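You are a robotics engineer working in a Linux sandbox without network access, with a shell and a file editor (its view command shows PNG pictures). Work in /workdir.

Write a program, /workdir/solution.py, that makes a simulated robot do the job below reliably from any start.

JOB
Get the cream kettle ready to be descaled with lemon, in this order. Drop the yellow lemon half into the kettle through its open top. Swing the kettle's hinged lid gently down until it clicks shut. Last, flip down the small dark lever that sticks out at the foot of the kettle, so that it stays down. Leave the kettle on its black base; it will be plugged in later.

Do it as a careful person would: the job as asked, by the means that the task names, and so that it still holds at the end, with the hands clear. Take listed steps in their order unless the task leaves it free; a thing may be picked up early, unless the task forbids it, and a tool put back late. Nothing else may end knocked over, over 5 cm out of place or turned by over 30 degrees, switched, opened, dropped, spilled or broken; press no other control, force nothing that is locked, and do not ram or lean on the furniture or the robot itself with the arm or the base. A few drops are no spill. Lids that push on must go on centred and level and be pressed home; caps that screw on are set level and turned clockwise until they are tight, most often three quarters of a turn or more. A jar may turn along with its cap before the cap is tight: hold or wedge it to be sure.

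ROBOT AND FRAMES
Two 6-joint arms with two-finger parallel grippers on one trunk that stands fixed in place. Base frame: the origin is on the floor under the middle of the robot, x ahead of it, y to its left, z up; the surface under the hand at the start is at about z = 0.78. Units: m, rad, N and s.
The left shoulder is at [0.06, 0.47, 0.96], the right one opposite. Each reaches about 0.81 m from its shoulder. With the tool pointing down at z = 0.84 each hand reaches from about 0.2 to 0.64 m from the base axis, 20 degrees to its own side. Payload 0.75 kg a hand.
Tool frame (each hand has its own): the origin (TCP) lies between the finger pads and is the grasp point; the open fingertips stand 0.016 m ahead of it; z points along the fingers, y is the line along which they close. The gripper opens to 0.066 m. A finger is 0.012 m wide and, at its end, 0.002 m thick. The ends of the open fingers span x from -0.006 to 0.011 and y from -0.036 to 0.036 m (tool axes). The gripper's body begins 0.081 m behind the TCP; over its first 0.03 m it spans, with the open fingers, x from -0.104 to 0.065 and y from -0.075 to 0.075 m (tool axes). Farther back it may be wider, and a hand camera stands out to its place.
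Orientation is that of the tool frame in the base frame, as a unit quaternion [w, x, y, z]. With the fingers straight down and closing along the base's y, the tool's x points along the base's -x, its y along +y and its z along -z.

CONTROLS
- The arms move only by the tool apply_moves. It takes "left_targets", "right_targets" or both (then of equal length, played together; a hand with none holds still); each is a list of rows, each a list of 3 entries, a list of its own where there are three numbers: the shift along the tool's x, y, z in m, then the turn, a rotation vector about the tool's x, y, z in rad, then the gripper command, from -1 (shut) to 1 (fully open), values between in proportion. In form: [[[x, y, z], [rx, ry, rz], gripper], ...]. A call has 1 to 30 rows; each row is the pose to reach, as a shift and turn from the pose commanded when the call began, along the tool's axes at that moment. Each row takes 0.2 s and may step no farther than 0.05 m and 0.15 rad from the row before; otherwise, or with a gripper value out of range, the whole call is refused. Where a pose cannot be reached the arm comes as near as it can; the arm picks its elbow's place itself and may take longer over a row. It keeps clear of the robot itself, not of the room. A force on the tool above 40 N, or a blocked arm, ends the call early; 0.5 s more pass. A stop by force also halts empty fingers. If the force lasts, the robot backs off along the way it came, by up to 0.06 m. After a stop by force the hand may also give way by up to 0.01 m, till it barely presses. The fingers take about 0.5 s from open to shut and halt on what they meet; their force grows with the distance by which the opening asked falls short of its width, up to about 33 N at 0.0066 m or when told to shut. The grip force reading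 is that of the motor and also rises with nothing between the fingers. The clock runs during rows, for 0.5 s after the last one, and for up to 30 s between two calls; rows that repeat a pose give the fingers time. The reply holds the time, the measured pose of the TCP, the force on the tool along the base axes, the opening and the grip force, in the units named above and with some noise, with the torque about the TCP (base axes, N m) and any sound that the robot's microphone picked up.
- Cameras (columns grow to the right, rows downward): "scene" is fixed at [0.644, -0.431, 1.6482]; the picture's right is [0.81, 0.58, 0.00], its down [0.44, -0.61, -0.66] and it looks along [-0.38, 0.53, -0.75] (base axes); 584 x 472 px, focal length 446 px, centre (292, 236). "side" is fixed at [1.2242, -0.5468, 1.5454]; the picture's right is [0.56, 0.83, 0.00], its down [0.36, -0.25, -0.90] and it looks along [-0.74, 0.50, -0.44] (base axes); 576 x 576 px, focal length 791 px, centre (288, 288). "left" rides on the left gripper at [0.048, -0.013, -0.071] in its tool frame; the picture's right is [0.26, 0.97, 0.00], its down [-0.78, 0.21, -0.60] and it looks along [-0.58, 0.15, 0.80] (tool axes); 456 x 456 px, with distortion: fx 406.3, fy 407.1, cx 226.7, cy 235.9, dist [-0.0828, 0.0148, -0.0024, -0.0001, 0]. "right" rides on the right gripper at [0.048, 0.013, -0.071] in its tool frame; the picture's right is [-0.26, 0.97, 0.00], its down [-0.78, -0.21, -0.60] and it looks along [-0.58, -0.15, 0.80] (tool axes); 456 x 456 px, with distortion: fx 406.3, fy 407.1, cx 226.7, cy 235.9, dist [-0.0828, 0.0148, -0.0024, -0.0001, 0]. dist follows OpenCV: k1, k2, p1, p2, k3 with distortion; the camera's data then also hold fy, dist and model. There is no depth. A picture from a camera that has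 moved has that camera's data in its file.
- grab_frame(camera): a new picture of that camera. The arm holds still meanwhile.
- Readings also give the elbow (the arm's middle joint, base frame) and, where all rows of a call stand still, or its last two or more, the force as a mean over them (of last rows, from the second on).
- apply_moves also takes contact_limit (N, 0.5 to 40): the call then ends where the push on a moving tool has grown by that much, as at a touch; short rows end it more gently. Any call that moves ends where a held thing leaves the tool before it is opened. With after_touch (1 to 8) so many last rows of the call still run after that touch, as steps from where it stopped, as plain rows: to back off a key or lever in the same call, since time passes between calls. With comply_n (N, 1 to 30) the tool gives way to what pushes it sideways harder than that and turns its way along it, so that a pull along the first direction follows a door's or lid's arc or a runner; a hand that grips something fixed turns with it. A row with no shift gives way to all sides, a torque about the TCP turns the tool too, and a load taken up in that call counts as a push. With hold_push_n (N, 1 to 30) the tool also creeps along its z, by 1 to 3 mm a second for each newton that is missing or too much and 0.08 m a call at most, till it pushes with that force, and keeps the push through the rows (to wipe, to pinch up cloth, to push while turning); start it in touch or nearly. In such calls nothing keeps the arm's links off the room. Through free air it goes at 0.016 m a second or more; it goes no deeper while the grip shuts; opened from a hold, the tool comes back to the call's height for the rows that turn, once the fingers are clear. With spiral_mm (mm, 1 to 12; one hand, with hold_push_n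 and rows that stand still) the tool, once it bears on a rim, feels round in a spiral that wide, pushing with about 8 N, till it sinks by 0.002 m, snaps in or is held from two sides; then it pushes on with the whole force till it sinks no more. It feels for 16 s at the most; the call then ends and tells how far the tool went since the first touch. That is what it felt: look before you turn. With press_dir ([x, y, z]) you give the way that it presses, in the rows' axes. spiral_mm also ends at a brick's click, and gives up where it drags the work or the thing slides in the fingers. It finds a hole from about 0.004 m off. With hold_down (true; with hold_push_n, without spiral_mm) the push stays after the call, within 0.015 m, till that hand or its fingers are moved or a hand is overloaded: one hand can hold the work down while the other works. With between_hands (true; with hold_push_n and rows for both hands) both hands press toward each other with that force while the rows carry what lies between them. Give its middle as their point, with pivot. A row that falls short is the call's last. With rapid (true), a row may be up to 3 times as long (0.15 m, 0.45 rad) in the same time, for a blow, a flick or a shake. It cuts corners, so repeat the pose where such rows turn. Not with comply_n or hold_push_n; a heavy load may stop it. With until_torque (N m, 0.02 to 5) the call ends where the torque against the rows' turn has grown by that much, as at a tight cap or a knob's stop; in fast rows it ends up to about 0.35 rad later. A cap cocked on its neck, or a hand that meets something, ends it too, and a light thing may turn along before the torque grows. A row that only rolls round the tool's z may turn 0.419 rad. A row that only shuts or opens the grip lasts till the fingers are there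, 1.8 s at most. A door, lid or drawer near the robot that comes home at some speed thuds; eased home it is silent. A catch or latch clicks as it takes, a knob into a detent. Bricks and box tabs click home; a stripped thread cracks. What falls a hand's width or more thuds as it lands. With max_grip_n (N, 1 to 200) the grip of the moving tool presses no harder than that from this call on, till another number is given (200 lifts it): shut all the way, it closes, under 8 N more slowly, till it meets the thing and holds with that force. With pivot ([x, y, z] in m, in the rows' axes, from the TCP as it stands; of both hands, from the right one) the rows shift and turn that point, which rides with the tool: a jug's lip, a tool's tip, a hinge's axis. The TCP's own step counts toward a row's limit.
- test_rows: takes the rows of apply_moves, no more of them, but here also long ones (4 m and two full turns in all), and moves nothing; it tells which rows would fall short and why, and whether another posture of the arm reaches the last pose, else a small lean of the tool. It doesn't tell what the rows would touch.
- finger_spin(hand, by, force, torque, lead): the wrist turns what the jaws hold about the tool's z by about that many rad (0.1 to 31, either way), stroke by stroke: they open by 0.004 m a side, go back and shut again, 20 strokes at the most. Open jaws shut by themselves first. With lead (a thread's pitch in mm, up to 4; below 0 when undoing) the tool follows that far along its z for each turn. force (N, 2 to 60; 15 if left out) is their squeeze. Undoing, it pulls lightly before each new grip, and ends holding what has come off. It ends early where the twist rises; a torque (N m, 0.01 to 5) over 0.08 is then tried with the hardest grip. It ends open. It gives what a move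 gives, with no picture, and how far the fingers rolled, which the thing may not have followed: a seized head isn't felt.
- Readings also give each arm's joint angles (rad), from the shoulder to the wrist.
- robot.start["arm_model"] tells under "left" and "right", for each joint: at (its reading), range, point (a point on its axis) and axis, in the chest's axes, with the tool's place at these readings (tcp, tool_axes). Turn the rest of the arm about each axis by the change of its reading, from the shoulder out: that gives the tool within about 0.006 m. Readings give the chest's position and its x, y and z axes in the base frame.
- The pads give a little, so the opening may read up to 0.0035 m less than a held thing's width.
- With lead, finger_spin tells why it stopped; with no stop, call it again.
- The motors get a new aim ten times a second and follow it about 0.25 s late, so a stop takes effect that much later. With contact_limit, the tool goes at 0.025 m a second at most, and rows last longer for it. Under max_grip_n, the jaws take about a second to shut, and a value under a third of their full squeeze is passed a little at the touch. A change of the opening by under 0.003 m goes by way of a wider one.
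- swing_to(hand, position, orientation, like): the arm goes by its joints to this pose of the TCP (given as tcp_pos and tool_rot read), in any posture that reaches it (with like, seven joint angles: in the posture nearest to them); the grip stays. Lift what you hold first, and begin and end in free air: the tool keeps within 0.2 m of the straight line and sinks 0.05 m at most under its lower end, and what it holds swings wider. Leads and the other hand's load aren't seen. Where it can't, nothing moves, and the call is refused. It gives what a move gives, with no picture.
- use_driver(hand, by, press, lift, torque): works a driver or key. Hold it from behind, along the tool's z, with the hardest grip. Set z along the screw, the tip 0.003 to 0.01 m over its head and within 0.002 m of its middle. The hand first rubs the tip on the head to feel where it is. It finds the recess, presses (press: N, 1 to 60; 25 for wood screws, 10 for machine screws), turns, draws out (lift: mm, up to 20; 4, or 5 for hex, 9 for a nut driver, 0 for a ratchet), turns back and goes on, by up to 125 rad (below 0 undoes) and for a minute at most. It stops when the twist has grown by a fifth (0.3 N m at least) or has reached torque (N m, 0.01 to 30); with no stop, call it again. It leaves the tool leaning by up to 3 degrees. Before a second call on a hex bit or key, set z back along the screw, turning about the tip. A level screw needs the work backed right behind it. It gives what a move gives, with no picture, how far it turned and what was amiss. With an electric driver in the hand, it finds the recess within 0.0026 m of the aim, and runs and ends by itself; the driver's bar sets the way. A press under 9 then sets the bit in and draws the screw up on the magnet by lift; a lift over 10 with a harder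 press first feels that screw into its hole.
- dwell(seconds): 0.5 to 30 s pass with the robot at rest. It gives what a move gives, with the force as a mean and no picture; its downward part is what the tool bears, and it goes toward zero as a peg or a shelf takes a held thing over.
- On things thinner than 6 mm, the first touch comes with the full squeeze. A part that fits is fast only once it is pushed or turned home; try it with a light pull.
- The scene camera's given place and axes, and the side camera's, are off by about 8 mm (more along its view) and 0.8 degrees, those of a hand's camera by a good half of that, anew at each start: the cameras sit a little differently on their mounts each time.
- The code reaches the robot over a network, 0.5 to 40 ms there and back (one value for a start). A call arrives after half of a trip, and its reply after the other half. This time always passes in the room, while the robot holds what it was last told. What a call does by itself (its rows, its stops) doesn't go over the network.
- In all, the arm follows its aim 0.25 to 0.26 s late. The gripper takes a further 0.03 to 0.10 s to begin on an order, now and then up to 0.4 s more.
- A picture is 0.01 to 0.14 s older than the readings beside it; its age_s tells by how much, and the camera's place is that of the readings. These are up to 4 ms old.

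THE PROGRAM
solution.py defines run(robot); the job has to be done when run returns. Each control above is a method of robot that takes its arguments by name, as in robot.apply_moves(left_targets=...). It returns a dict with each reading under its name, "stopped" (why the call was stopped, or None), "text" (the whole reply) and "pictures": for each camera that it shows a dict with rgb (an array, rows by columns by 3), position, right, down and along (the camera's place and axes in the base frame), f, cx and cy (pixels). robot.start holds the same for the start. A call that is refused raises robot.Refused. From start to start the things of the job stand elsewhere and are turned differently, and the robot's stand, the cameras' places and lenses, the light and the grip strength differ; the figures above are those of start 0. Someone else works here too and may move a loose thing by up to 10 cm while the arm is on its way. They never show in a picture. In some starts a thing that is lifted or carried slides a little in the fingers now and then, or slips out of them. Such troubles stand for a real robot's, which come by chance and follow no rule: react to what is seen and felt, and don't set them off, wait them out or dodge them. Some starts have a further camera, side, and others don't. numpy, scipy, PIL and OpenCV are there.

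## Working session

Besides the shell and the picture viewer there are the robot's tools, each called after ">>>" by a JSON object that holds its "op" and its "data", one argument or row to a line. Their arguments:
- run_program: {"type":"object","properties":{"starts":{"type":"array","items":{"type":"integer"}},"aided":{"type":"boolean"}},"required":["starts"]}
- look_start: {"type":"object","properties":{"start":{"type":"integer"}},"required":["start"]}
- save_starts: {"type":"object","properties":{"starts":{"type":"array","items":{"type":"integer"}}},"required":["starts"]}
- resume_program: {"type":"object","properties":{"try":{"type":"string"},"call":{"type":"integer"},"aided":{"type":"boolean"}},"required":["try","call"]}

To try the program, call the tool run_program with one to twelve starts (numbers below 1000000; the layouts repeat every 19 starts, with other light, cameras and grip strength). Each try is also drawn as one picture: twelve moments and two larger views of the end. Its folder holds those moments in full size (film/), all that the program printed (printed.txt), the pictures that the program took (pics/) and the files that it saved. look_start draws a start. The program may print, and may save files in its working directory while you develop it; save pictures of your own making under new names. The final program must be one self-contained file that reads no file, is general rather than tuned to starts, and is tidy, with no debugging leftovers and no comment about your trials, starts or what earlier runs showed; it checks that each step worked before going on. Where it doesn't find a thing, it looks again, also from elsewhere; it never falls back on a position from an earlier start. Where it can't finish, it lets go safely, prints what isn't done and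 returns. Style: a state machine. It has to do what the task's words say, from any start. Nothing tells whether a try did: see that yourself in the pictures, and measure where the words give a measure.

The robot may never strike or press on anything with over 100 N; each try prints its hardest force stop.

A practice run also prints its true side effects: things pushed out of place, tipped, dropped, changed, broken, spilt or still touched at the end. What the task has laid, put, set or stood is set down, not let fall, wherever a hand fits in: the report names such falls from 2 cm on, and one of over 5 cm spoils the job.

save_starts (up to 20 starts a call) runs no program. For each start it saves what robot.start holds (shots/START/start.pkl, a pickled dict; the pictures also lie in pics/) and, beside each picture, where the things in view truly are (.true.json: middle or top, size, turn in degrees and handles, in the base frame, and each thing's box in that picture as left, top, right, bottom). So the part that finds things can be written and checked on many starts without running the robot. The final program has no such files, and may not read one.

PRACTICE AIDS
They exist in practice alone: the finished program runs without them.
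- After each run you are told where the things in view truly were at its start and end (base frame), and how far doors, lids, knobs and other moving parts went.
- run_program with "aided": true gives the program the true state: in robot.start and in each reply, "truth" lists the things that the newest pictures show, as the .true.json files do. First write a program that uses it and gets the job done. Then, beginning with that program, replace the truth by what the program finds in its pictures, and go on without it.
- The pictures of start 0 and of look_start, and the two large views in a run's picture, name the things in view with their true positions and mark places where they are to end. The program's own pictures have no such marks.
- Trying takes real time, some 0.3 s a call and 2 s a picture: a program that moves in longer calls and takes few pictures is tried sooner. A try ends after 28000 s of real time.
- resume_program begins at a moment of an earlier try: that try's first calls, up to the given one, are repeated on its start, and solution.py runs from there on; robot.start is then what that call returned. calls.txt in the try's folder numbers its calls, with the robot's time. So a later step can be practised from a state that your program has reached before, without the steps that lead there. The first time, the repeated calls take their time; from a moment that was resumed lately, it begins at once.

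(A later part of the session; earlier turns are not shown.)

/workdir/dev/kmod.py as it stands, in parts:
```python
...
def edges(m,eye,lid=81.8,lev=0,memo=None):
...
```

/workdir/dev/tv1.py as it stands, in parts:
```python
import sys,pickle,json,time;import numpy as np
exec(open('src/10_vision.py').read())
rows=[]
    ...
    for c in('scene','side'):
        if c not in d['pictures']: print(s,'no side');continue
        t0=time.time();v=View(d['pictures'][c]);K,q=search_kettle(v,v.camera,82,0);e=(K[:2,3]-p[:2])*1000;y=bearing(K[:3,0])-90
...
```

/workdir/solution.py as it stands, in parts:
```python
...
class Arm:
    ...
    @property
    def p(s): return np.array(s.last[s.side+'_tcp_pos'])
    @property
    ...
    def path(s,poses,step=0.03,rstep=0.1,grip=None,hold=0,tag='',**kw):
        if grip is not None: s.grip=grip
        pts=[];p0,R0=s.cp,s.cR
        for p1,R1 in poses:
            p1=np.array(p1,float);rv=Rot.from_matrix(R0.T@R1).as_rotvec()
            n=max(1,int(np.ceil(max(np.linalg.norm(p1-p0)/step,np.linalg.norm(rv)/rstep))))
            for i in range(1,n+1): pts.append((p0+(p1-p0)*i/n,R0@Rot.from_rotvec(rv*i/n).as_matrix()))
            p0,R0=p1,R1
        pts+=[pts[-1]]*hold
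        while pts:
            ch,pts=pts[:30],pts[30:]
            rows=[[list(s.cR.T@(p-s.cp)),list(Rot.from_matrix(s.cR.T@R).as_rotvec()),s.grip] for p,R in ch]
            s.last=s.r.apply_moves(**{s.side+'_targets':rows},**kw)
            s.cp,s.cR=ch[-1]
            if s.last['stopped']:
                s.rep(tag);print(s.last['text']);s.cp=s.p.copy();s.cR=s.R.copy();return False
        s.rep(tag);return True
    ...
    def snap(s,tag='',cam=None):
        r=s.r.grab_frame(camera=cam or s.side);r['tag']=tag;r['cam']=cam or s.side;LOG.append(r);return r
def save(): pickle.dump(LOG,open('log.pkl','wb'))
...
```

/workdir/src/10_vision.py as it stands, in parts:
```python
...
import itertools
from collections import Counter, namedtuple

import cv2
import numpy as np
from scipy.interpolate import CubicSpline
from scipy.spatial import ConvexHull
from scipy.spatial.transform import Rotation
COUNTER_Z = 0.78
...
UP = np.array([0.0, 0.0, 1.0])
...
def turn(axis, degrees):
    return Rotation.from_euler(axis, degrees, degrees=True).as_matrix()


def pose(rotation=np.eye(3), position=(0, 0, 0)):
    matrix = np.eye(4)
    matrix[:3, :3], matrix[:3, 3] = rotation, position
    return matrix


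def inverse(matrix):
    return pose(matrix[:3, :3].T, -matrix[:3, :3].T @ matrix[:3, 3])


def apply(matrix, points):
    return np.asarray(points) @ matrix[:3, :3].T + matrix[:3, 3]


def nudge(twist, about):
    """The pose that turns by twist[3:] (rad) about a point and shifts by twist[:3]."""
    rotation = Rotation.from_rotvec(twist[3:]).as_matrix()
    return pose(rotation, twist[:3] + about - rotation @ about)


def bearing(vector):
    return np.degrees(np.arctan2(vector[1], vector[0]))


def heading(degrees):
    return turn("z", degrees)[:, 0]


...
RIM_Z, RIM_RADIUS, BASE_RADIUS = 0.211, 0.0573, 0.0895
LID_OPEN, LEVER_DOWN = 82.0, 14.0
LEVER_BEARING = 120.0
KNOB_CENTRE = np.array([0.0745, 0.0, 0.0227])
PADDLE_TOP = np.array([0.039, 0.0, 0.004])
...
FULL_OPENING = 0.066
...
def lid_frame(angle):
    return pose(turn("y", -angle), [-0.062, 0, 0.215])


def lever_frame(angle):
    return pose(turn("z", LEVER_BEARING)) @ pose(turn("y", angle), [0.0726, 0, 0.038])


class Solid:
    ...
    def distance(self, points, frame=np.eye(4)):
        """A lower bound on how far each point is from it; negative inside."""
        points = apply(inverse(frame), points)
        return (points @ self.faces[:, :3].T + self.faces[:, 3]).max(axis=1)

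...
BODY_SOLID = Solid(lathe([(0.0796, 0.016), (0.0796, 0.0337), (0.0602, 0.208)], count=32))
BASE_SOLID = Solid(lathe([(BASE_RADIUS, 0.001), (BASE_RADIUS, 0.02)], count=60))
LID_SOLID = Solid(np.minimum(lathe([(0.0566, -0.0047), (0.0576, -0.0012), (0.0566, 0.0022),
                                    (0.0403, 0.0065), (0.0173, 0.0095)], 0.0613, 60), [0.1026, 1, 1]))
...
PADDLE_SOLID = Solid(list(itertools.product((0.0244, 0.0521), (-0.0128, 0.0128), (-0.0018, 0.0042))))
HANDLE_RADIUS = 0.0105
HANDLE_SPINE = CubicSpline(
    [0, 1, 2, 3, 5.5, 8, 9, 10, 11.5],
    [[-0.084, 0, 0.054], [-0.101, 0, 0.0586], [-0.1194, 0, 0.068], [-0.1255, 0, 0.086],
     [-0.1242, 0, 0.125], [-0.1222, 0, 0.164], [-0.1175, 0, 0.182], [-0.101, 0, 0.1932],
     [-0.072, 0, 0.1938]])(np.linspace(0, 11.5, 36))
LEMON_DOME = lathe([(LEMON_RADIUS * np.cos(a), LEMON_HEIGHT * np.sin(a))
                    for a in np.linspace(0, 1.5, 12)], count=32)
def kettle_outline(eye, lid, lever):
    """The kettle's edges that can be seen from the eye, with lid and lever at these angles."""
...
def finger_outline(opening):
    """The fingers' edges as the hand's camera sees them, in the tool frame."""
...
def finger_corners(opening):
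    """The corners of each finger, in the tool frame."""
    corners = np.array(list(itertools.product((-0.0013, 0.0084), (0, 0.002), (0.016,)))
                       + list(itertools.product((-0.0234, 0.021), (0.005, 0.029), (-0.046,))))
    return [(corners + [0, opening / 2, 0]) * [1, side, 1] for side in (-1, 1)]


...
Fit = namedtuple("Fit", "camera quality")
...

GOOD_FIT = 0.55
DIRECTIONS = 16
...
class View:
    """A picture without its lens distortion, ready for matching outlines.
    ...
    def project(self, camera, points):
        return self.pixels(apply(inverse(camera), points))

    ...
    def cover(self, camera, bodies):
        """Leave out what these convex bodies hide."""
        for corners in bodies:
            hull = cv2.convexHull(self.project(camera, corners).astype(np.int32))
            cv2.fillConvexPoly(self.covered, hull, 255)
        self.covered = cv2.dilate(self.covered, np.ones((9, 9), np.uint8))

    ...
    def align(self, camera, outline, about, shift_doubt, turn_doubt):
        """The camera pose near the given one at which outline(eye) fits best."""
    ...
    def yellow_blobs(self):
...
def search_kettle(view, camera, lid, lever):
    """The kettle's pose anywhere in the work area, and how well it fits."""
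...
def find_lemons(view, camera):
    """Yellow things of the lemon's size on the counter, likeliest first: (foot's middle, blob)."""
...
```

```bash
cd /workdir && python - <<'E'
s=open('src/10_vision.py').read()
s=s.replace("from collections import Counter, namedtuple\n","from collections import Counter, namedtuple\nfrom enum import Enum, auto\n")
s=s.replace("GOOD_FIT = 0.55","GOOD_FIT = 0.42")
open('src/10_vision.py','w').write(s)
E
cat > src/20_motion.py <<'E'


class Kettle:
    """Where the kettle stands, and the angles of its lid and lever."""

    def __init__(self, frame):
        self.frame, self.lid, self.lever = frame, LID_OPEN, 0.0

    @property
    def foot(self):
        return self.frame[:3, 3]

    @property
    def mouth(self):
        return self.foot + RIM_Z * UP

    @property
    def facing(self):
        return bearing(self.frame[:3, 0])

    def knob(self, angle):
        return apply(self.frame @ lid_frame(angle), KNOB_CENTRE)

    def paddle(self, angle):
        return apply(self.frame @ lever_frame(angle), PADDLE_TOP)

    def outline(self, eye):
        return kettle_outline(eye, self.lid, self.lever)

    def clearance(self, points):
        points = apply(inverse(self.frame), points)
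        tubes = np.vstack([HANDLE_SPINE, [0.07, 0, RIM_Z - 0.005]])
        return min(BODY_SOLID.distance(points).min(), BASE_SOLID.distance(points).min(),
                   LID_SOLID.distance(points, lid_frame(self.lid)).min(),
                   PADDLE_SOLID.distance(points, lever_frame(self.lever)).min(),
                   np.linalg.norm(points[:, None] - tubes, axis=2).min() - HANDLE_RADIUS)

    def seen_inside(self, view, camera, blob):
        """Whether the line of sight to a blob goes in through the open top."""
        eye, ray = camera[:3, 3], view.ray(camera, blob.centre)
        crossing = eye + ray * (self.mouth[2] - eye[2]) / min(ray[2], -1e-6)
        return np.linalg.norm(crossing - self.mouth) < RIM_RADIUS


# ---------------------------------------------------------------------- arms
# A stance is [x, y, z, azimuth, tilt, roll]: the fingers lean from straight down
# by tilt toward the azimuth, and the hand is rolled about them. A route is a
# list of stances.

Pace = namedtuple("Pace", "shift turn")

BRISK, STEADY, GENTLE = Pace(0.03, 7.0), Pace(0.018, 4.5), Pace(0.005, 2.0)
ARM_LINK, HAND_LENGTH = 0.303, 0.2
TRAVEL_Z = COUNTER_Z + 0.38
MOST_LEAD = 0.028
HAND_BODY = np.array(
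    [(x, y, z) for x, half in ((-0.104, 0.03), (-0.07, 0.035), (-0.035, 0.06), (0, 0.075),
                               (0.033, 0.06), (0.065, 0.03))
     for y in np.linspace(-half, half, 5) for z in (-0.081, -0.111)]
    + list(itertools.product((-0.04, 0.04), (-0.04, 0.04), (-0.15, -0.2))))


class Setback(Exception):
    """A step did not go as it should."""


def stance(point, azimuth, tilt, roll=0.0, held_at=(0, 0, 0)):
    """The stance that brings the tool's point held_at to the given point."""
    at = np.r_[point, azimuth, tilt, roll].astype(float)
    at[:3] -= tool_frame(at)[:3, :3] @ held_at
    return at


def tool_frame(at):
    return pose(turn("ZYZ", [at[3], 180 - at[4], at[5]]), at[:3])


def shifted(at, shift):
    return at + np.r_[shift, 0, 0, 0]


def raised(at, height):
    return shifted(at, max(height - at[2], 0) * UP)


def fill_in(route, pace):
    """The stances along a route, one step apart, without the first."""
    path = []
    for start, end in zip(route, route[1:]):
        steps = max(np.linalg.norm((end - start)[:3]) / pace.shift,
                    np.linalg.norm((end - start)[3:]) / pace.turn, 1)
        path += list(np.linspace(start, end, int(np.ceil(steps)) + 1)[1:])
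    return path


def steps_between(start, end):
    """Poses up to the end one, each within a row's reach of the one before."""
    shift = end[:3, 3] - start[:3, 3]
    spin = Rotation.from_matrix(end[:3, :3] @ start[:3, :3].T).as_rotvec()
    count = int(max(np.linalg.norm(shift) / 0.036, np.linalg.norm(spin) / 0.145)) + 1
    return [nudge(np.r_[shift, spin] * step / count, start[:3, 3]) @ start for step in range(1, count + 1)]


class Arm:
    """One arm and its camera.

    Stances are true poses. The readings differ from them by errors that sight()
    measures, and the command must lead the readings to overcome the joints' friction.
    """

    def __init__(self, robot, side):
        self.robot, self.side, self.reply = robot, side, robot.start
        self.outward = 1 if side == "left" else -1
        self.shoulder = np.add(robot.start["chest position"], robot.start["arm_model"][side]["point"][1])
        self.take_reading(robot.start)
        self.command, self.lead, self.opening = self.reading, np.zeros(3), FULL_OPENING
        self.at = stance(self.reading[:3, 3], bearing(-self.reading[:3, 0]), 0)
        self.turn_error, self.shift_error = np.eye(3), np.zeros(3)
        self.finger_pictures = [robot.start["pictures"][side]]
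        self.given_mount = inverse(self.reading) @ View(self.finger_pictures[0]).camera
        self.mount = Fit(self.given_mount, 0.0)
        self.clicks = 0

    # Readings

    def take_reading(self, reply):
        w, x, y, z = reply[self.side + "_tool_rot"]
        self.reading = pose(Rotation.from_quat([x, y, z, w]).as_matrix(), reply[self.side + "_tcp_pos"])
        self.width = reply[self.side + "_grip_width"]

    def listen(self, reply):
        self.clicks += sum("heard" in line and "click" in line for line in reply["text"].splitlines())

    @property
    def tool(self):
        return pose(self.turn_error @ self.reading[:3, :3], self.reading[:3, 3] + self.shift_error)

    def as_read(self, at):
        return pose(self.turn_error.T @ tool_frame(at)[:3, :3], at[:3] - self.shift_error)

    def bearing_to(self, point):
        return bearing(point - self.shoulder)

    # Seeing

    def look(self):
        """A new view from the hand, and the camera's true pose."""
        reply = self.robot.grab_frame(camera=self.side)
        self.listen(reply)
        picture = reply["pictures"][self.side]
        if self.mount.quality < 0.7 and self.width > FULL_OPENING - 0.002:
            self.calibrate_mount(picture)
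        view = View(picture)
        view.cover(self.mount.camera, finger_corners(self.width))
        self.reading = view.camera @ inverse(self.given_mount)
        return view, self.tool @ self.mount.camera

    def calibrate_mount(self, picture):
        """Find the camera's place on the hand from the open fingers, with the backdrops averaged out."""
        self.finger_pictures.append(picture)
        if 3 <= len(self.finger_pictures) <= 8:
            view = View(dict(picture, rgb=np.mean([each["rgb"] for each in self.finger_pictures], axis=0)))
            fit = view.align(self.given_mount, lambda eye: finger_outline(self.width),
                             self.given_mount[:3, 3], 0.004, 0.35)
            if fit.quality > max(self.mount.quality, 0.5):
                self.mount = fit

    def sight(self, kettle, shift_doubt, turn_doubt):
        """Measure the readings' errors on the kettle. Gives the view and the camera's true pose."""
        view, camera = self.look()
        local = inverse(kettle.frame)
        fit = view.align(local @ camera, kettle.outline, apply(local, self.tool[:3, 3]), shift_doubt, turn_doubt)
        if fit.quality < GOOD_FIT:
            raise Setback(f"the {self.side} camera doesn't show the kettle as expected")
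        tool = kettle.frame @ fit.camera @ inverse(self.mount.camera)
        self.turn_error = tool[:3, :3] @ self.reading[:3, :3].T
        self.shift_error = tool[:3, 3] - self.reading[:3, 3]
        return view, kettle.frame @ fit.camera

    # Planning

    def reaches(self, at, spare=0.0):
        """Whether the joints can take this stance, with some stretch to spare."""
        unrolled = self.as_read(np.r_[at[:5], 0])
        wrist = apply(unrolled, [0, 0, -HAND_LENGTH]) - self.shoulder
        span = np.linalg.norm(wrist)
        if not 0.15 < span < 2 * ARM_LINK - 0.004 - spare:
            return False
        rise, bend = np.degrees([np.arcsin(wrist[2] / span), np.arccos(span / (2 * ARM_LINK))])
        hand = turn("ZY", [bearing(wrist), 90 - rise + bend]).T @ unrolled[:3, :3]
        pitch = np.degrees(np.arccos(hand[2, 2]))
        spin, roll = bearing(hand[:, 2]), bearing(hand[2] * [-1, 1, 1]) + at[5]
        return 8 < pitch < 123 and abs(spin) < 120 and abs(roll) < 171 and rise + bend > 12

    def room(self, path, kettle, with_fingers=True):
        """How near the hand comes to the kettle along a path."""
        points = HAND_BODY
        if with_fingers:
            points = np.vstack([points] + [np.linspace(corners[:4], corners[4:], 5).reshape(-1, 3)
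                                           for corners in finger_corners(self.width)])
        return kettle.clearance(np.vstack([apply(tool_frame(at), points) for at in path]))

    def choose(self, routes, kettle, spare=0.0, with_fingers=True):
        """The first route in reach that leaves ample room, else the roomiest one that leaves any."""
        best, most = None, 0.002
        for route in routes:
            path = fill_in(route, STEADY)
            if all(self.reaches(at, spare) for at in path[::-1]):
                room = self.room(path, kettle, with_fingers) if kettle else np.inf
                if room > 0.02:
                    return route
                if room > most:
                    best, most = route, room
        return best

    # Moving

    def follow(self, route, pace, **options):
        poses = [self.command]
        for at in fill_in([self.at] + list(route), pace):
            poses += steps_between(poses[-1], pose(position=self.lead) @ self.as_read(at))
        self.at = route[-1]
        self.play(poses[1:] + poses[-1:], **options)

    def play(self, poses, **options):
        for first in range(0, len(poses), 30):
            batch = poses[first:first + 30]
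            rows = [[step[:3, 3].tolist(), Rotation.from_matrix(step[:3, :3]).as_rotvec().tolist(),
                     2 * self.opening / FULL_OPENING - 1] for step in inverse(self.command) @ batch]
            reply = self.robot.apply_moves(**{self.side + "_targets": rows}, **options)
            self.take_reading(reply)
            self.listen(reply)
            self.command = batch[-1]
            if reply["stopped"]:
                self.stay()
                raise Setback(f"the {self.side} arm was stopped: {reply['stopped']}")

    def stay(self):
        """Take the pose where the arm has come to rest as the one commanded."""
        self.command, self.lead = self.reading, np.zeros(3)
        rotation = self.tool[:3, :3]

        def mismatch(angles):
            wrong = Rotation.from_matrix(rotation.T @ tool_frame(np.r_[0, 0, 0, angles])[:3, :3])
            return np.r_[wrong.as_rotvec(degrees=True), 0.05 * (angles - self.at[3:])]

        self.at = np.r_[self.tool[:3, 3], least_squares(mismatch, self.at[3:]).x]

    def grip(self, opening, force=200):
        self.opening = opening
        self.play([self.command] * 3, max_grip_n=force)

    def make_up_lag(self, share=0.9):
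        """Lead the command by more, by what the tool has fallen short. Gives that distance."""
        short = self.at[:3] - self.tool[:3, 3]
        self.lead = np.clip(self.lead + share * short, -MOST_LEAD, MOST_LEAD)
        return np.linalg.norm(short)

    def settle(self, tolerance=0.0015):
        for _ in range(5):
            if np.linalg.norm(self.at[:3] - self.tool[:3, 3]) < tolerance:
                break
            self.make_up_lag()
            self.follow([self.at], STEADY)

    def ways_to(self, goal):
        up, over = raised(self.at, TRAVEL_Z), raised(goal, TRAVEL_Z)
        level = raised(self.at, goal[2]), raised(goal, self.at[2])
        return [[self.at, goal], [self.at, *level, goal], [self.at, up, goal],
                [self.at, over, goal], [self.at, up, over, goal]]

    def travel(self, goal, kettle, pace=BRISK):
        """Go through free air, round the kettle."""
        route = self.choose(self.ways_to(goal), kettle)
        if route is None:
            raise Setback(f"the {self.side} hand has no clear way")
        self.lead = np.zeros(3)
        self.follow(route[1:], pace)

    def park(self, kettle):
        place = self.shoulder + 0.28 * heading(-10 * self.outward)
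        self.travel(stance([*place[:2], TRAVEL_Z], self.bearing_to(place), 10), kettle)
E
sed -i 's/^from scipy.spatial import ConvexHull/from scipy.optimize import least_squares\nfrom scipy.spatial import ConvexHull/' src/10_vision.py
cat > src/30_job.py <<'E'


# ----------------------------------------------------------------------- job

class State(Enum):
    FIND_KETTLE = auto()
    FIND_LEMON = auto()
    REACH_LEMON = auto()
    GRASP_LEMON = auto()
    CARRY_LEMON = auto()
    DROP_LEMON = auto()
    CHECK_LEMON = auto()
    REACH_KNOB = auto()
    SWING_LID = auto()
    CHECK_LID = auto()
    REACH_LEVER = auto()
    PRESS_LEVER = auto()
    CHECK_LEVER = auto()
    FINISH = auto()


STEPS = ("the lemon is not in the kettle", "the lid is not shut", "the lever is not down")
MOST_VISITS = 8

FINGERTIPS = np.array([0.0035, 0, 0.016])
LEMON_HOVER, LEMON_NEAR = np.array([-0.045, 0, 0.125]), np.array([-0.015, 0, 0.06])
LEMON_GRIP, LEMON_WIDTHS = 14, (0.025, 0.06)
KNOB_PINCH = np.array([0.003, 0, 0.0085])
KNOB_GRIP, KNOB_OPENING, KNOB_WIDTHS = 5, 0.046, (0.015, 0.027)
PRESS_POINT = np.array([0.0084, 0, 0.016])


class Job:
    def __init__(self, robot):
        self.robot = robot
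        self.arms = [Arm(robot, "left"), Arm(robot, "right")]
        self.arm = None
        self.cameras = {name: View(picture).camera for name, picture in robot.start["pictures"].items()
                        if name not in ("left", "right")}
        self.kettle = self.lemon = None
        self.steps_done = 0

    def run(self):
        visits = Counter()
        state = State.FIND_KETTLE
        while state is not State.FINISH and visits[state] < MOST_VISITS:
            visits[state] += 1
            try:
                state = getattr(self, state.name.lower())()
            except (Setback, self.robot.Refused) as trouble:
                print(f"{state.name}: {trouble}")
                state = State.FINISH
        self.finish()

    # Helpers

    def fixed_view(self, name):
        return View(self.robot.grab_frame(camera=name)["pictures"][name])

    def engage(self, arm):
        """Make this the working arm, and park the other."""
        if arm is not self.arm:
            self.arm = arm
            for other in self.arms:
                if other is not arm:
                    other.park(self.kettle)
        return arm

    def assign(self, routes_for, near, spare=0.012, with_fingers=True):
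        """A route for the arm nearest to a point that can follow one of routes_for(arm)."""
        for arm in sorted(self.arms, key=lambda arm: np.linalg.norm(arm.shoulder - near)):
            route = arm.choose(routes_for(arm), self.kettle, spare, with_fingers)
            if route is not None:
                return self.engage(arm), route
        raise Setback("neither hand can get there")

    def overlook(self, arm, back, height, tilt, roll=0.0):
        """Fit the kettle from a stance that shows all of it."""
        azimuth = arm.bearing_to(self.kettle.foot)
        goal = stance(self.kettle.foot - back * heading(azimuth) + height * UP, azimuth, tilt, roll)
        if arm.mount.quality == 0:
            for share in (1 / 3, 1 / 2):
                arm.travel(raised(arm.at + share * (goal - arm.at), goal[2]), self.kettle)
                arm.look()
        arm.travel(goal, self.kettle)
        return arm.sight(self.kettle, 0.016, 2.8)

    # States

    def find_kettle(self):
        found = {}
        for name, camera in self.cameras.items():
            frame, quality = search_kettle(self.fixed_view(name), camera, LID_OPEN, 0.0)
            if quality > GOOD_FIT:
                found[name] = frame
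        frames = np.mean(list(found.values()), axis=0)
        self.kettle = Kettle(pose(turn("z", bearing(frames[:3, 0])), frames[:3, 3]))
        for name, frame in found.items():
            self.cameras[name] = self.kettle.frame @ inverse(frame) @ self.cameras[name]
        return State.FIND_LEMON

    def find_lemon(self):
        for name, camera in self.cameras.items():
            view = self.fixed_view(name)
            for foot, blob in find_lemons(view, camera):
                if not self.kettle.seen_inside(view, camera, blob):
                    self.lemon = foot
                    return State.REACH_LEMON
        raise Setback("no lemon in sight")

    def grasps(self, arm):
        """Routes down to the lemon; the first ones have the camera right above it."""
        toward = arm.bearing_to(self.lemon)
        for roll, tilt, swerve in itertools.product((180 * arm.outward, 0), (20, 30, 42),
                                                    (-20, -35, -50, -70, 0, 20, 40)):
            angles = toward + swerve * arm.outward, tilt, roll
            yield [stance(self.lemon + 0.004 * UP, *angles, held_at)
                   for held_at in (LEMON_HOVER, LEMON_NEAR, FINGERTIPS)]

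    def spot_lemon(self, arm):
        view, camera = arm.look()
        for foot, blob in find_lemons(view, camera):
            if blob.whole:
                foot = fit_lemon(view, camera, foot, blob)
            moved = np.linalg.norm((foot - self.lemon)[:2])
            self.lemon = np.r_[foot[:2], COUNTER_Z]
            return blob.whole and moved < 0.02
        raise Setback("the lemon is not under the hand")

    def reach_lemon(self):
        arm, route = self.assign(self.grasps, self.lemon)
        self.overlook(arm, 0.22, 0.32, 60, 160 * arm.outward)
        for _ in range(3):
            arm.travel(route[0], self.kettle)
            if self.spot_lemon(arm):
                return State.GRASP_LEMON
            arm, route = self.assign(self.grasps, self.lemon)
        return State.FIND_LEMON

    def grasp_lemon(self):
        arm = self.arm
        angles = arm.at[3:]
        arm.follow([stance(self.lemon + 0.004 * UP, *angles, LEMON_NEAR)], STEADY)
        if not self.spot_lemon(arm):
            return State.REACH_LEMON
        goal = stance(self.lemon + 0.004 * UP, *angles, FINGERTIPS)
        arm.make_up_lag()
        arm.follow([shifted(goal, 0.018 * UP)], STEADY)
        arm.make_up_lag()
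        arm.follow([goal], GENTLE)
        arm.settle(0.002)
        arm.grip(0, LEMON_GRIP)
        arm.lead = np.zeros(3)
        arm.follow([shifted(goal, 0.06 * UP)], STEADY)
        if not LEMON_WIDTHS[0] < arm.width < LEMON_WIDTHS[1]:
            arm.grip(FULL_OPENING)
            return State.FIND_LEMON
        return State.CARRY_LEMON

    def carry_lemon(self):
        arm, kettle = self.arm, self.kettle
        toward = arm.bearing_to(kettle.foot)
        point = kettle.mouth + 0.006 * heading(kettle.facing) + 0.03 * UP
        routes = []
        for tilt, swerve in itertools.product((50, 58, 66), (-12, -20, 0)):
            over = stance(point, toward + swerve * arm.outward, tilt, arm.at[5], FINGERTIPS)
            routes.append([shifted(over, 0.03 * UP - 0.13 * heading(toward)), shifted(over, 0.02 * UP), over])
        route = arm.choose(routes, kettle, 0.004)
        arm.travel(route[0], kettle, STEADY)
        arm.follow(route[1:], STEADY)
        arm.settle(0.004)
        return State.DROP_LEMON

    def drop_lemon(self):
        self.arm.look()
        self.arm.grip(FULL_OPENING)
        return State.CHECK_LEMON

    def check_lemon(self):
        arm = self.arm
        arm.travel(shifted(arm.at, 0.04 * UP), self.kettle)
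        view, camera = arm.sight(self.kettle, 0.008, 2)
        if any(self.kettle.seen_inside(view, camera, blob) for blob in view.yellow_blobs()):
            self.steps_done = 1
            return State.REACH_KNOB
        raise Setback("no lemon inside")

    def swings(self, arm):
        for swerve, tilt in itertools.product((0, 7, 14), (55, 60)):
            angles = self.kettle.facing + swerve * arm.outward, tilt, 0
            yield [stance(self.kettle.knob(angle), *angles, KNOB_PINCH) for angle in np.linspace(LID_OPEN, 0, 5)]

    def reach_knob(self):
        kettle = self.kettle
        arm, route = self.assign(self.swings, kettle.foot - 0.2 * heading(kettle.facing), 0.02, False)
        self.overlook(arm, 0.22, 0.36, 0)
        pinch = route[0]
        along = tool_frame(pinch)[:3, 2]
        arm.travel(shifted(pinch, 0.02 * UP - 0.15 * heading(pinch[3])), kettle)
        arm.sight(kettle, 0.012, 2.8)
        arm.follow([shifted(pinch, -0.04 * along)], STEADY)
        arm.settle(0.003)
        arm.sight(kettle, 0.005, 0.7)
        arm.grip(KNOB_OPENING)
        arm.follow([shifted(pinch, -0.015 * along)], GENTLE)
        arm.settle()
        arm.sight(kettle, 0.003, 0.4)
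        arm.follow([pinch], GENTLE)
        arm.settle()
        arm.look()
        arm.grip(0, KNOB_GRIP)
        if not KNOB_WIDTHS[0] < arm.width < KNOB_WIDTHS[1]:
            raise Setback("the fingers missed the knob")
        return State.SWING_LID

    def swing_lid(self):
        arm, kettle = self.arm, self.kettle
        clicks = arm.clicks
        for angle in [*np.linspace(kettle.lid, 9, 13)[1:], *np.arange(6, -7, -2)]:
            arm.make_up_lag(0.7)
            arm.follow([stance(kettle.knob(angle), *arm.at[3:], KNOB_PINCH)], GENTLE)
            if arm.clicks > clicks:
                break
        kettle.lid = 0.0
        arm.grip(KNOB_OPENING)
        arm.lead = np.zeros(3)
        arm.follow([shifted(arm.at, 0.06 * UP - 0.03 * heading(arm.at[3]))], STEADY)
        arm.grip(FULL_OPENING)
        return State.CHECK_LID

    def check_lid(self):
        self.overlook(self.arm, 0.19, 0.30, 30)
        self.steps_done = 2
        return State.REACH_LEVER

    def presses(self, arm):
        inward = self.kettle.facing + LEVER_BEARING - 180
        for swerve, tilt in itertools.product((0, -15, 15, -30, 30), (45, 55)):
            press = stance(self.kettle.paddle(0), inward + swerve, tilt, 0, PRESS_POINT)
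            yield [shifted(press, 0.09 * UP - 0.08 * heading(press[3])),
                   shifted(press, 0.035 * UP - 0.04 * heading(press[3])), press]

    def reach_lever(self):
        kettle = self.kettle
        arm, route = self.assign(self.presses, kettle.paddle(0), 0.02, False)
        arm.travel(route[0], kettle)
        arm.sight(kettle, 0.012, 2.8)
        arm.follow([route[1]], STEADY)
        arm.sight(kettle, 0.005, 1)
        arm.grip(0, 10)
        arm.make_up_lag()
        arm.follow([shifted(route[2], 0.012 * UP)], GENTLE)
        arm.settle()
        return State.PRESS_LEVER

    def press_lever(self):
        arm, kettle = self.arm, self.kettle
        clicks = arm.clicks
        for depth in np.arange(-0.004, 0.025, 0.003):
            arm.make_up_lag(np.array([0.7, 0.7, 0.0]))
            arm.follow([stance(kettle.paddle(0) - depth * UP, *arm.at[3:], PRESS_POINT)], GENTLE)
            if arm.clicks > clicks:
                break
        kettle.lever = LEVER_DOWN
        arm.lead = np.zeros(3)
        arm.follow([shifted(arm.at, 0.05 * UP - 0.01 * heading(arm.at[3]))], STEADY)
        arm.grip(FULL_OPENING)
        return State.CHECK_LEVER

    def check_lever(self):
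        arm = self.arm
        arm.follow([shifted(arm.at, 0.02 * UP - 0.05 * heading(arm.at[3]))], STEADY)
        arm.sight(self.kettle, 0.008, 2)
        self.steps_done = 3
        return State.FINISH

    def finish(self):
        for arm in self.arms:
            arm.park(self.kettle)
        for step in STEPS[self.steps_done:]:
            print("Not done:", step)


def run(robot):
    Job(robot).run()
E
cat > dev/wrap.py <<'E'


# ======================= development logging (not part of the final program)
import json as _json, pickle as _pickle, traceback as _tb, time as _time
_LOG = open("log.txt", "w"); _REC = []; _N = [0]; _TRUTH = {}
def _log(*a): print(*a, file=_LOG, flush=True)
def _things(r):
    t = r.get("truth")
    if t is None: return {}
    return {x["name"]: x for x in (t if isinstance(t, list) else t["things"])}
class _Spy:
    def __init__(s, robot): s._r = robot; s.start = robot.start; s.Refused = robot.Refused; s.job = None; s.n = 0; _TRUTH.update(_things(robot.start))
    def __getattr__(s, name):
        f = getattr(s._r, name)
        def call(**kw):
            r = f(**kw); s.n += 1; _TRUTH.update(_things(r))
            extra = [l for l in r["text"].splitlines() if "heard" in l or "stop" in l]
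            if name == "apply_moves":
                side = "left" if "left_targets" in kw else "right"
                a = [x for x in s.job.arms if x.side == side][0]
                p = np.array(r[side + "_tcp_pos"]) + a.shift_error
                _log(f"{s.n:3d} t={r['time']:.1f} {side[0]} n={len(kw[side + '_targets'])} p={p.round(4)} miss={((p - a.at[:3]) * 1000).round(1)} lead={(a.lead * 1000).round(1)} ang={a.at[3:].round(0)} w={r[side + '_grip_width']} gf={r[side + '_grip_force']} F={r[side + '_ft_force']}", r["stopped"] or "", *extra)
            else:
                _log(f"{s.n:3d} {name} {kw}", *extra, {k: (v["centre"], v.get("now", v.get("tilt"))) for k, v in _things(r).items()} or "")
                if name == "grab_frame": s.last_pic = r["pictures"][kw["camera"]]
            return r
        return call
def _overlay(view, camera, edges, tag):
    im = cv2.resize(view.rgb[..., ::-1], None, fx=1.5, fy=1.5, interpolation=cv2.INTER_CUBIC)
    for p in view.project(camera, edges[:, :3]):
        if np.abs(p).max() < 2000: cv2.circle(im, tuple(int(v) for v in (p + 0.5) * 1.5), 1, (0, 0, 255), -1)
    _N[0] += 1; cv2.putText(im, tag, (4, 20), 0, 0.7, (0, 255, 0), 2); cv2.imwrite(f"fit{_N[0]:02d}.jpg", im)
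_align = View.align
def _spy_align(self, camera, outline, about, sd, td):
    fit = _align(self, camera, outline, about, sd, td)
    d = fit.camera @ inverse(camera)
    _log(f"    fit{_N[0] + 1:02d} q={fit.quality:.2f} shift={((apply(d, about) - about) * 1000).round(1)} turn={Rotation.from_matrix(d[:3, :3]).as_rotvec(degrees=True).round(1)}")
    _REC.append(dict(n=_N[0] + 1, rgb=self.rgb, covered=self.covered, focal=self.focal, middle=self.middle, guess=camera, about=about, sd=sd, td=td, fit=tuple(fit), lid=_JOB[0].kettle and _JOB[0].kettle.lid, lever=_JOB[0].kettle and _JOB[0].kettle.lever))
    _overlay(self, fit.camera, outline(fit.camera[:3, 3]), f"{_STATE[0]} {fit.quality:.2f}")
    return fit
View.align = _spy_align
_fit_lemon = fit_lemon
def fit_lemon(view, camera, foot, blob):
    r = _fit_lemon(view, camera, foot, blob); _log("    lemon ray", foot.round(4), "fit", r.round(4), "area", round(blob.area))
    _overlay(view, camera, r + LEMON_DOME, "lemon"); return r
_STATE = [""]; _JOB = [None]; _TRAIL = []
def _wrap(name):
    f = getattr(Job, name)
    def g(self):
        _STATE[0] = name; _log("==", name); _TRAIL.append(name); return f(self)
    setattr(Job, name, g)
for _s in State: _wrap(_s.name.lower())
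def run(robot):
    spy = _Spy(robot); job = spy.job = _JOB[0] = Job(spy)
    try: job.run()
    except Exception: print(_tb.format_exc()[-1200:])
    if job.kettle: _log("kettle", job.kettle.foot.round(4), round(job.kettle.facing, 1))
    print(" ".join(_TRAIL)); _pickle.dump(_REC, open("fits.pkl", "wb"))
E
cat > dev/build.sh <<'E'
#!/bin/sh
cd /workdir
if [ "$1" = final ]; then cat src/10_vision.py src/20_motion.py src/30_job.py > solution.py
else cat src/10_vision.py src/20_motion.py src/30_job.py dev/wrap.py $1 > solution.py; fi
python -m py_compile solution.py && wc -l solution.py
E
chmod +x dev/build.sh; dev/build.sh
export OMP_NUM_THREADS=1 OPENBLAS_NUM_THREADS=1; python - <<'E'
import pickle,json,types,time
exec(open('src/10_vision.py').read()+open('src/20_motion.py').read()+open('src/30_job.py').read())
for s in range(19):
    d=pickle.load(open(f'shots/{s}/start.pkl','rb'));t={x['name']:x for x in json.load(open(f'shots/{s}/pics/000_scene.true.json'))['things']}
    t.update({x['name']:x for x in json.load(open(f'shots/{s}/pics/000_side.true.json'))['things']})
    job=Job(types.SimpleNamespace(start=d));job.kettle=k=Kettle(pose(turn('z',90),np.array(t['kettle lid']['pivot'])*[1,1,0]+[0,.062,.78]));job.lemon=np.r_[t['lemon half']['centre'][:2],.78]
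    L,R=job.arms;t0=time.time()
    g=L.choose(job.grasps(L),k,.012);sw=R.choose(job.swings(R),k,.02,False);pr=R.choose(job.presses(R),k,.02,False)
    print(s,k.foot[:2],job.lemon[:2],'grasp',g[0][3:].round()-[round(L.bearing_to(job.lemon)),0,0],round(L.room(g,k),3),'swing',sw and sw[0][3:],'press',pr and pr[0][3:],pr and round(R.room(pr,k,False),3),round(time.time()-t0,2))
E
```

```text
1106 solution.py
0 [ 0.47 -0.1 ] [0.487 0.147] grasp [ 20.  20. 180.] 0.099 swing None press [30. 45.  0.] 0.039 0.08
1 [ 0.47 -0.05] [0.459 0.249] grasp [ 20.  20. 180.] 0.148 swing None press [30. 45.  0.] 0.039 0.08
2 [ 0.52 -0.05] [0.466 0.121] grasp [ 20.  20. 180.] 0.051 swing None press [30. 45.  0.] 0.039 0.08
3 [ 0.47 -0.05] [0.416 0.099] grasp [ 20.  20. 180.] 0.039 swing None press [30. 45.  0.] 0.039 0.08
4 [ 0.52 -0.05] [0.501 0.202] grasp [ 20.  20. 180.] 0.105 swing None press [30. 45.  0.] 0.039 0.06
5 [0.52 0.  ] [0.494 0.145] grasp [ 20.  30. 180.] 0.021 swing None press [30. 45.  0.] 0.039 0.07
6 [ 0.42 -0.05] [0.397 0.236] grasp [ 20.  20. 180.] 0.141 swing None press [30. 45.  0.] 0.039 0.06
7 [ 0.52 -0.05] [0.526 0.193] grasp [ 20.  20. 180.] 0.092 swing None press [30. 45.  0.] 0.039 0.06
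8 [ 0.52 -0.1 ] [0.437 0.156] grasp [ 20.  20. 180.] 0.136 swing None press [15. 45.  0.] 0.035 0.06
9 [ 0.47 -0.05] [0.451 0.089] grasp [ 20.  42. 180.] 0.02 swing None press [30. 45.  0.] 0.039 0.09
10 [0.52 0.  ] [0.469 0.21 ] grasp [ 20.  20. 180.] 0.076 swing None press [30. 45.  0.] 0.039 0.05
11 [ 0.47 -0.05] [0.407 0.1  ] grasp [ 20.  20. 180.] 0.046 swing None press [30. 45.  0.] 0.039 0.06
12 [0.47 0.  ] [0.388 0.199] grasp [ 20.  20. 180.] 0.089 swing None press [30. 45.  0.] 0.039 0.08
13 [ 0.47 -0.05] [0.455 0.203] grasp [ 20.  20. 180.] 0.107 swing None press [30. 45.  0.] 0.039 0.07
14 [ 0.47 -0.05] [0.397 0.173] grasp [ 20.  20. 180.] 0.103 swing None press [30. 45.  0.] 0.039 0.08
15 [ 0.42 -0.1 ] [0.357 0.13 ] grasp [ 20.  20. 180.] 0.11 swing None press [30. 45.  0.] 0.039 0.07
16 [ 0.42 -0.05] [0.454 0.151] grasp [ 20.  20. 180.] 0.055 swing None press [30. 45.  0.] 0.039 0.07
17 [ 0.42 -0.05] [0.355 0.241] grasp [ 20.  20. 180.] 0.159 swing None press [30. 45.  0.] 0.039 0.07
18 [ 0.42 -0.05] [0.353 0.095] grasp [ 20.  20. 180.] 0.048 swing None press [30. 45.  0.] 0.039 0.07
```

```bash
cd /workdir && python - <<'E'
s=open('src/20_motion.py').read()
s=s.replace("""    def __init__(self, frame):
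        self.frame, self.lid, self.lever = frame, LID_OPEN, 0.0""","""    def __init__(self, frame, lid=LID_OPEN, lever=0.0):
        self.frame, self.lid, self.lever = frame, lid, lever""")
open('src/20_motion.py','w').write(s)
s=open('src/30_job.py').read()
s=s.replace("(180 * arm.outward, 0)","(-180 * arm.outward, 0)").replace("60, 160 * arm.outward","60, -160 * arm.outward")
s=s.replace("route = arm.choose(routes_for(arm), self.kettle, spare, with_fingers)","route = arm.choose(routes_for(arm), self.kettle if with_fingers else Kettle(self.kettle.frame, 0), spare, with_fingers)")
open('src/30_job.py','w').write(s)
E
dev/build.sh
cat > dev/tplan.py <<'E'
import pickle,json,types,time
exec(open('src/10_vision.py').read()+open('src/20_motion.py').read()+open('src/30_job.py').read())
for s in range(19):
    d=pickle.load(open(f'shots/{s}/start.pkl','rb'));t={x['name']:x for x in json.load(open(f'shots/{s}/pics/000_scene.true.json'))['things']}
    t.update({x['name']:x for x in json.load(open(f'shots/{s}/pics/000_side.true.json'))['things']})
    job=Job(types.SimpleNamespace(start=d));job.kettle=k=Kettle(pose(turn('z',90),np.array(t['kettle lid']['pivot'])*[1,1,0]+[0,.062,.78]));job.lemon=np.r_[t['lemon half']['centre'][:2],.78]
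    L,R=job.arms;t0=time.time();k0=Kettle(k.frame,0)
    g=L.choose(job.grasps(L),k,.012);sw=R.choose(job.swings(R),k0,.02,False);pr=R.choose(job.presses(R),k,.02,False)
    print(s,k.foot[:2],job.lemon[:2],'grasp',g[0][3:].round()-[round(L.bearing_to(job.lemon)),0,0],round(L.room(g,k),3),'swing',sw and sw[0][3:],sw and round(R.room(sw,k0,False),3),'press',pr and pr[0][3:],pr and round(R.room(pr,k,False),3),round(time.time()-t0,2))
E
OMP_NUM_THREADS=1 python dev/tplan.py
```

```text
1106 solution.py
0 [ 0.47 -0.1 ] [0.487 0.147] grasp [ -20.   20. -180.] 0.121 swing [90. 55.  0.] 0.033 press [30. 45.  0.] 0.039 0.03
1 [ 0.47 -0.05] [0.459 0.249] grasp [ -20.   20. -180.] 0.17 swing [90. 55.  0.] 0.033 press [30. 45.  0.] 0.039 0.04
2 [ 0.52 -0.05] [0.466 0.121] grasp [ -20.   20. -180.] 0.076 swing [90. 55.  0.] 0.033 press [30. 45.  0.] 0.039 0.04
3 [ 0.47 -0.05] [0.416 0.099] grasp [ -20.   20. -180.] 0.057 swing [90. 55.  0.] 0.033 press [30. 45.  0.] 0.039 0.04
4 [ 0.52 -0.05] [0.501 0.202] grasp [ -20.   20. -180.] 0.126 swing [90. 55.  0.] 0.033 press [30. 45.  0.] 0.039 0.03
5 [0.52 0.  ] [0.494 0.145] grasp [ -20.   20. -180.] 0.041 swing [90. 60.  0.] 0.023 press [30. 45.  0.] 0.039 0.04
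6 [ 0.42 -0.05] [0.397 0.236] grasp [ -20.   20. -180.] 0.159 swing [90. 55.  0.] 0.033 press [30. 45.  0.] 0.039 0.04
7 [ 0.52 -0.05] [0.526 0.193] grasp [ -20.   20. -180.] 0.115 swing [90. 55.  0.] 0.033 press [30. 45.  0.] 0.039 0.04
8 [ 0.52 -0.1 ] [0.437 0.156] grasp [ -20.   20. -180.] 0.148 swing [90. 55.  0.] 0.033 press [15. 45.  0.] 0.035 0.03
9 [ 0.47 -0.05] [0.451 0.089] grasp [ -20.   20. -180.] 0.037 swing [90. 55.  0.] 0.033 press [30. 45.  0.] 0.039 0.03
10 [0.52 0.  ] [0.469 0.21 ] grasp [ -20.   20. -180.] 0.096 swing [90. 60.  0.] 0.023 press [30. 45.  0.] 0.039 0.03
11 [ 0.47 -0.05] [0.407 0.1  ] grasp [ -20.   20. -180.] 0.061 swing [90. 55.  0.] 0.033 press [30. 45.  0.] 0.039 0.03
12 [0.47 0.  ] [0.388 0.199] grasp [ -20.   20. -180.] 0.099 swing [90. 55.  0.] 0.033 press [30. 45.  0.] 0.039 0.03
13 [ 0.47 -0.05] [0.455 0.203] grasp [ -20.   20. -180.] 0.127 swing [90. 55.  0.] 0.033 press [30. 45.  0.] 0.039 0.03
14 [ 0.47 -0.05] [0.397 0.173] grasp [ -20.   20. -180.] 0.117 swing [90. 55.  0.] 0.033 press [30. 45.  0.] 0.039 0.03
15 [ 0.42 -0.1 ] [0.357 0.13 ] grasp [ -20.   20. -180.] 0.123 swing [90. 55.  0.] 0.033 press [30. 45.  0.] 0.039 0.03
16 [ 0.42 -0.05] [0.454 0.151] grasp [ -20.   20. -180.] 0.084 swing [90. 55.  0.] 0.033 press [30. 45.  0.] 0.039 0.03
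17 [ 0.42 -0.05] [0.355 0.241] grasp [ -20.   20. -180.] 0.174 swing [90. 55.  0.] 0.033 press [30. 45.  0.] 0.039 0.03
18 [ 0.42 -0.05] [0.353 0.095] grasp [ -20.   20. -180.] 0.056 swing [90. 55.  0.] 0.033 press [30. 45.  0.] 0.039 0.03
```

>>> {"op": "run_program", "data": {
  "starts": [0],
  "aided": true
}}

```text
start 0: the program ran to its end; ended at 64 s after 28 calls; force stops 0; side effects: none; picture: runs/008_start0/film.png
truly, at the start (base frame, m): lemon half middle [0.487, 0.147, 0.797], turned 91.0 degrees; kettle middle [0.47, -0.132, 0.894], turned -90.0 degrees; kettle lid middle [0.471, -0.153, 1.052], turned to 81.8 degrees (shut 0.0, open 82.0); kettle switch middle [0.373, -0.156, 0.818], turned to 0.0 degrees (shut 0.0, open 14.0)
truly, at the end (base frame, m): lemon half middle [0.47, -0.101, 0.827], turned 75.0 degrees; kettle middle [0.47, -0.132, 0.894], turned -90.0 degrees; kettle lid middle [0.471, -0.153, 1.052], turned to 81.8 degrees (shut 0.0, open 82.0); kettle switch middle [0.373, -0.156, 0.818], turned to 0.0 degrees (shut 0.0, open 14.0); kettle base plug middle [0.438, -0.43, 0.801], turned -90.0 degrees; kettle base cord middle [0.451, -0.301, 0.789]
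truly, parts that move: kettle lid turns from 0 (shut) to 82 (open) degrees: 81.8 at the start, 81.8 to 81.8 on the way, 81.8 at the end; kettle switch turns from 0 (shut) to 14 (open) degrees: 0 at the start, 0 to 0 on the way, 0 at the end
CHECK_LEMON: no lemon inside
Not done: the lemon is not in the kettle
Not done: the lid is not shut
Not done: the lever is not down
find_kettle find_lemon reach_lemon grasp_lemon carry_lemon drop_lemon check_lemon finish
```

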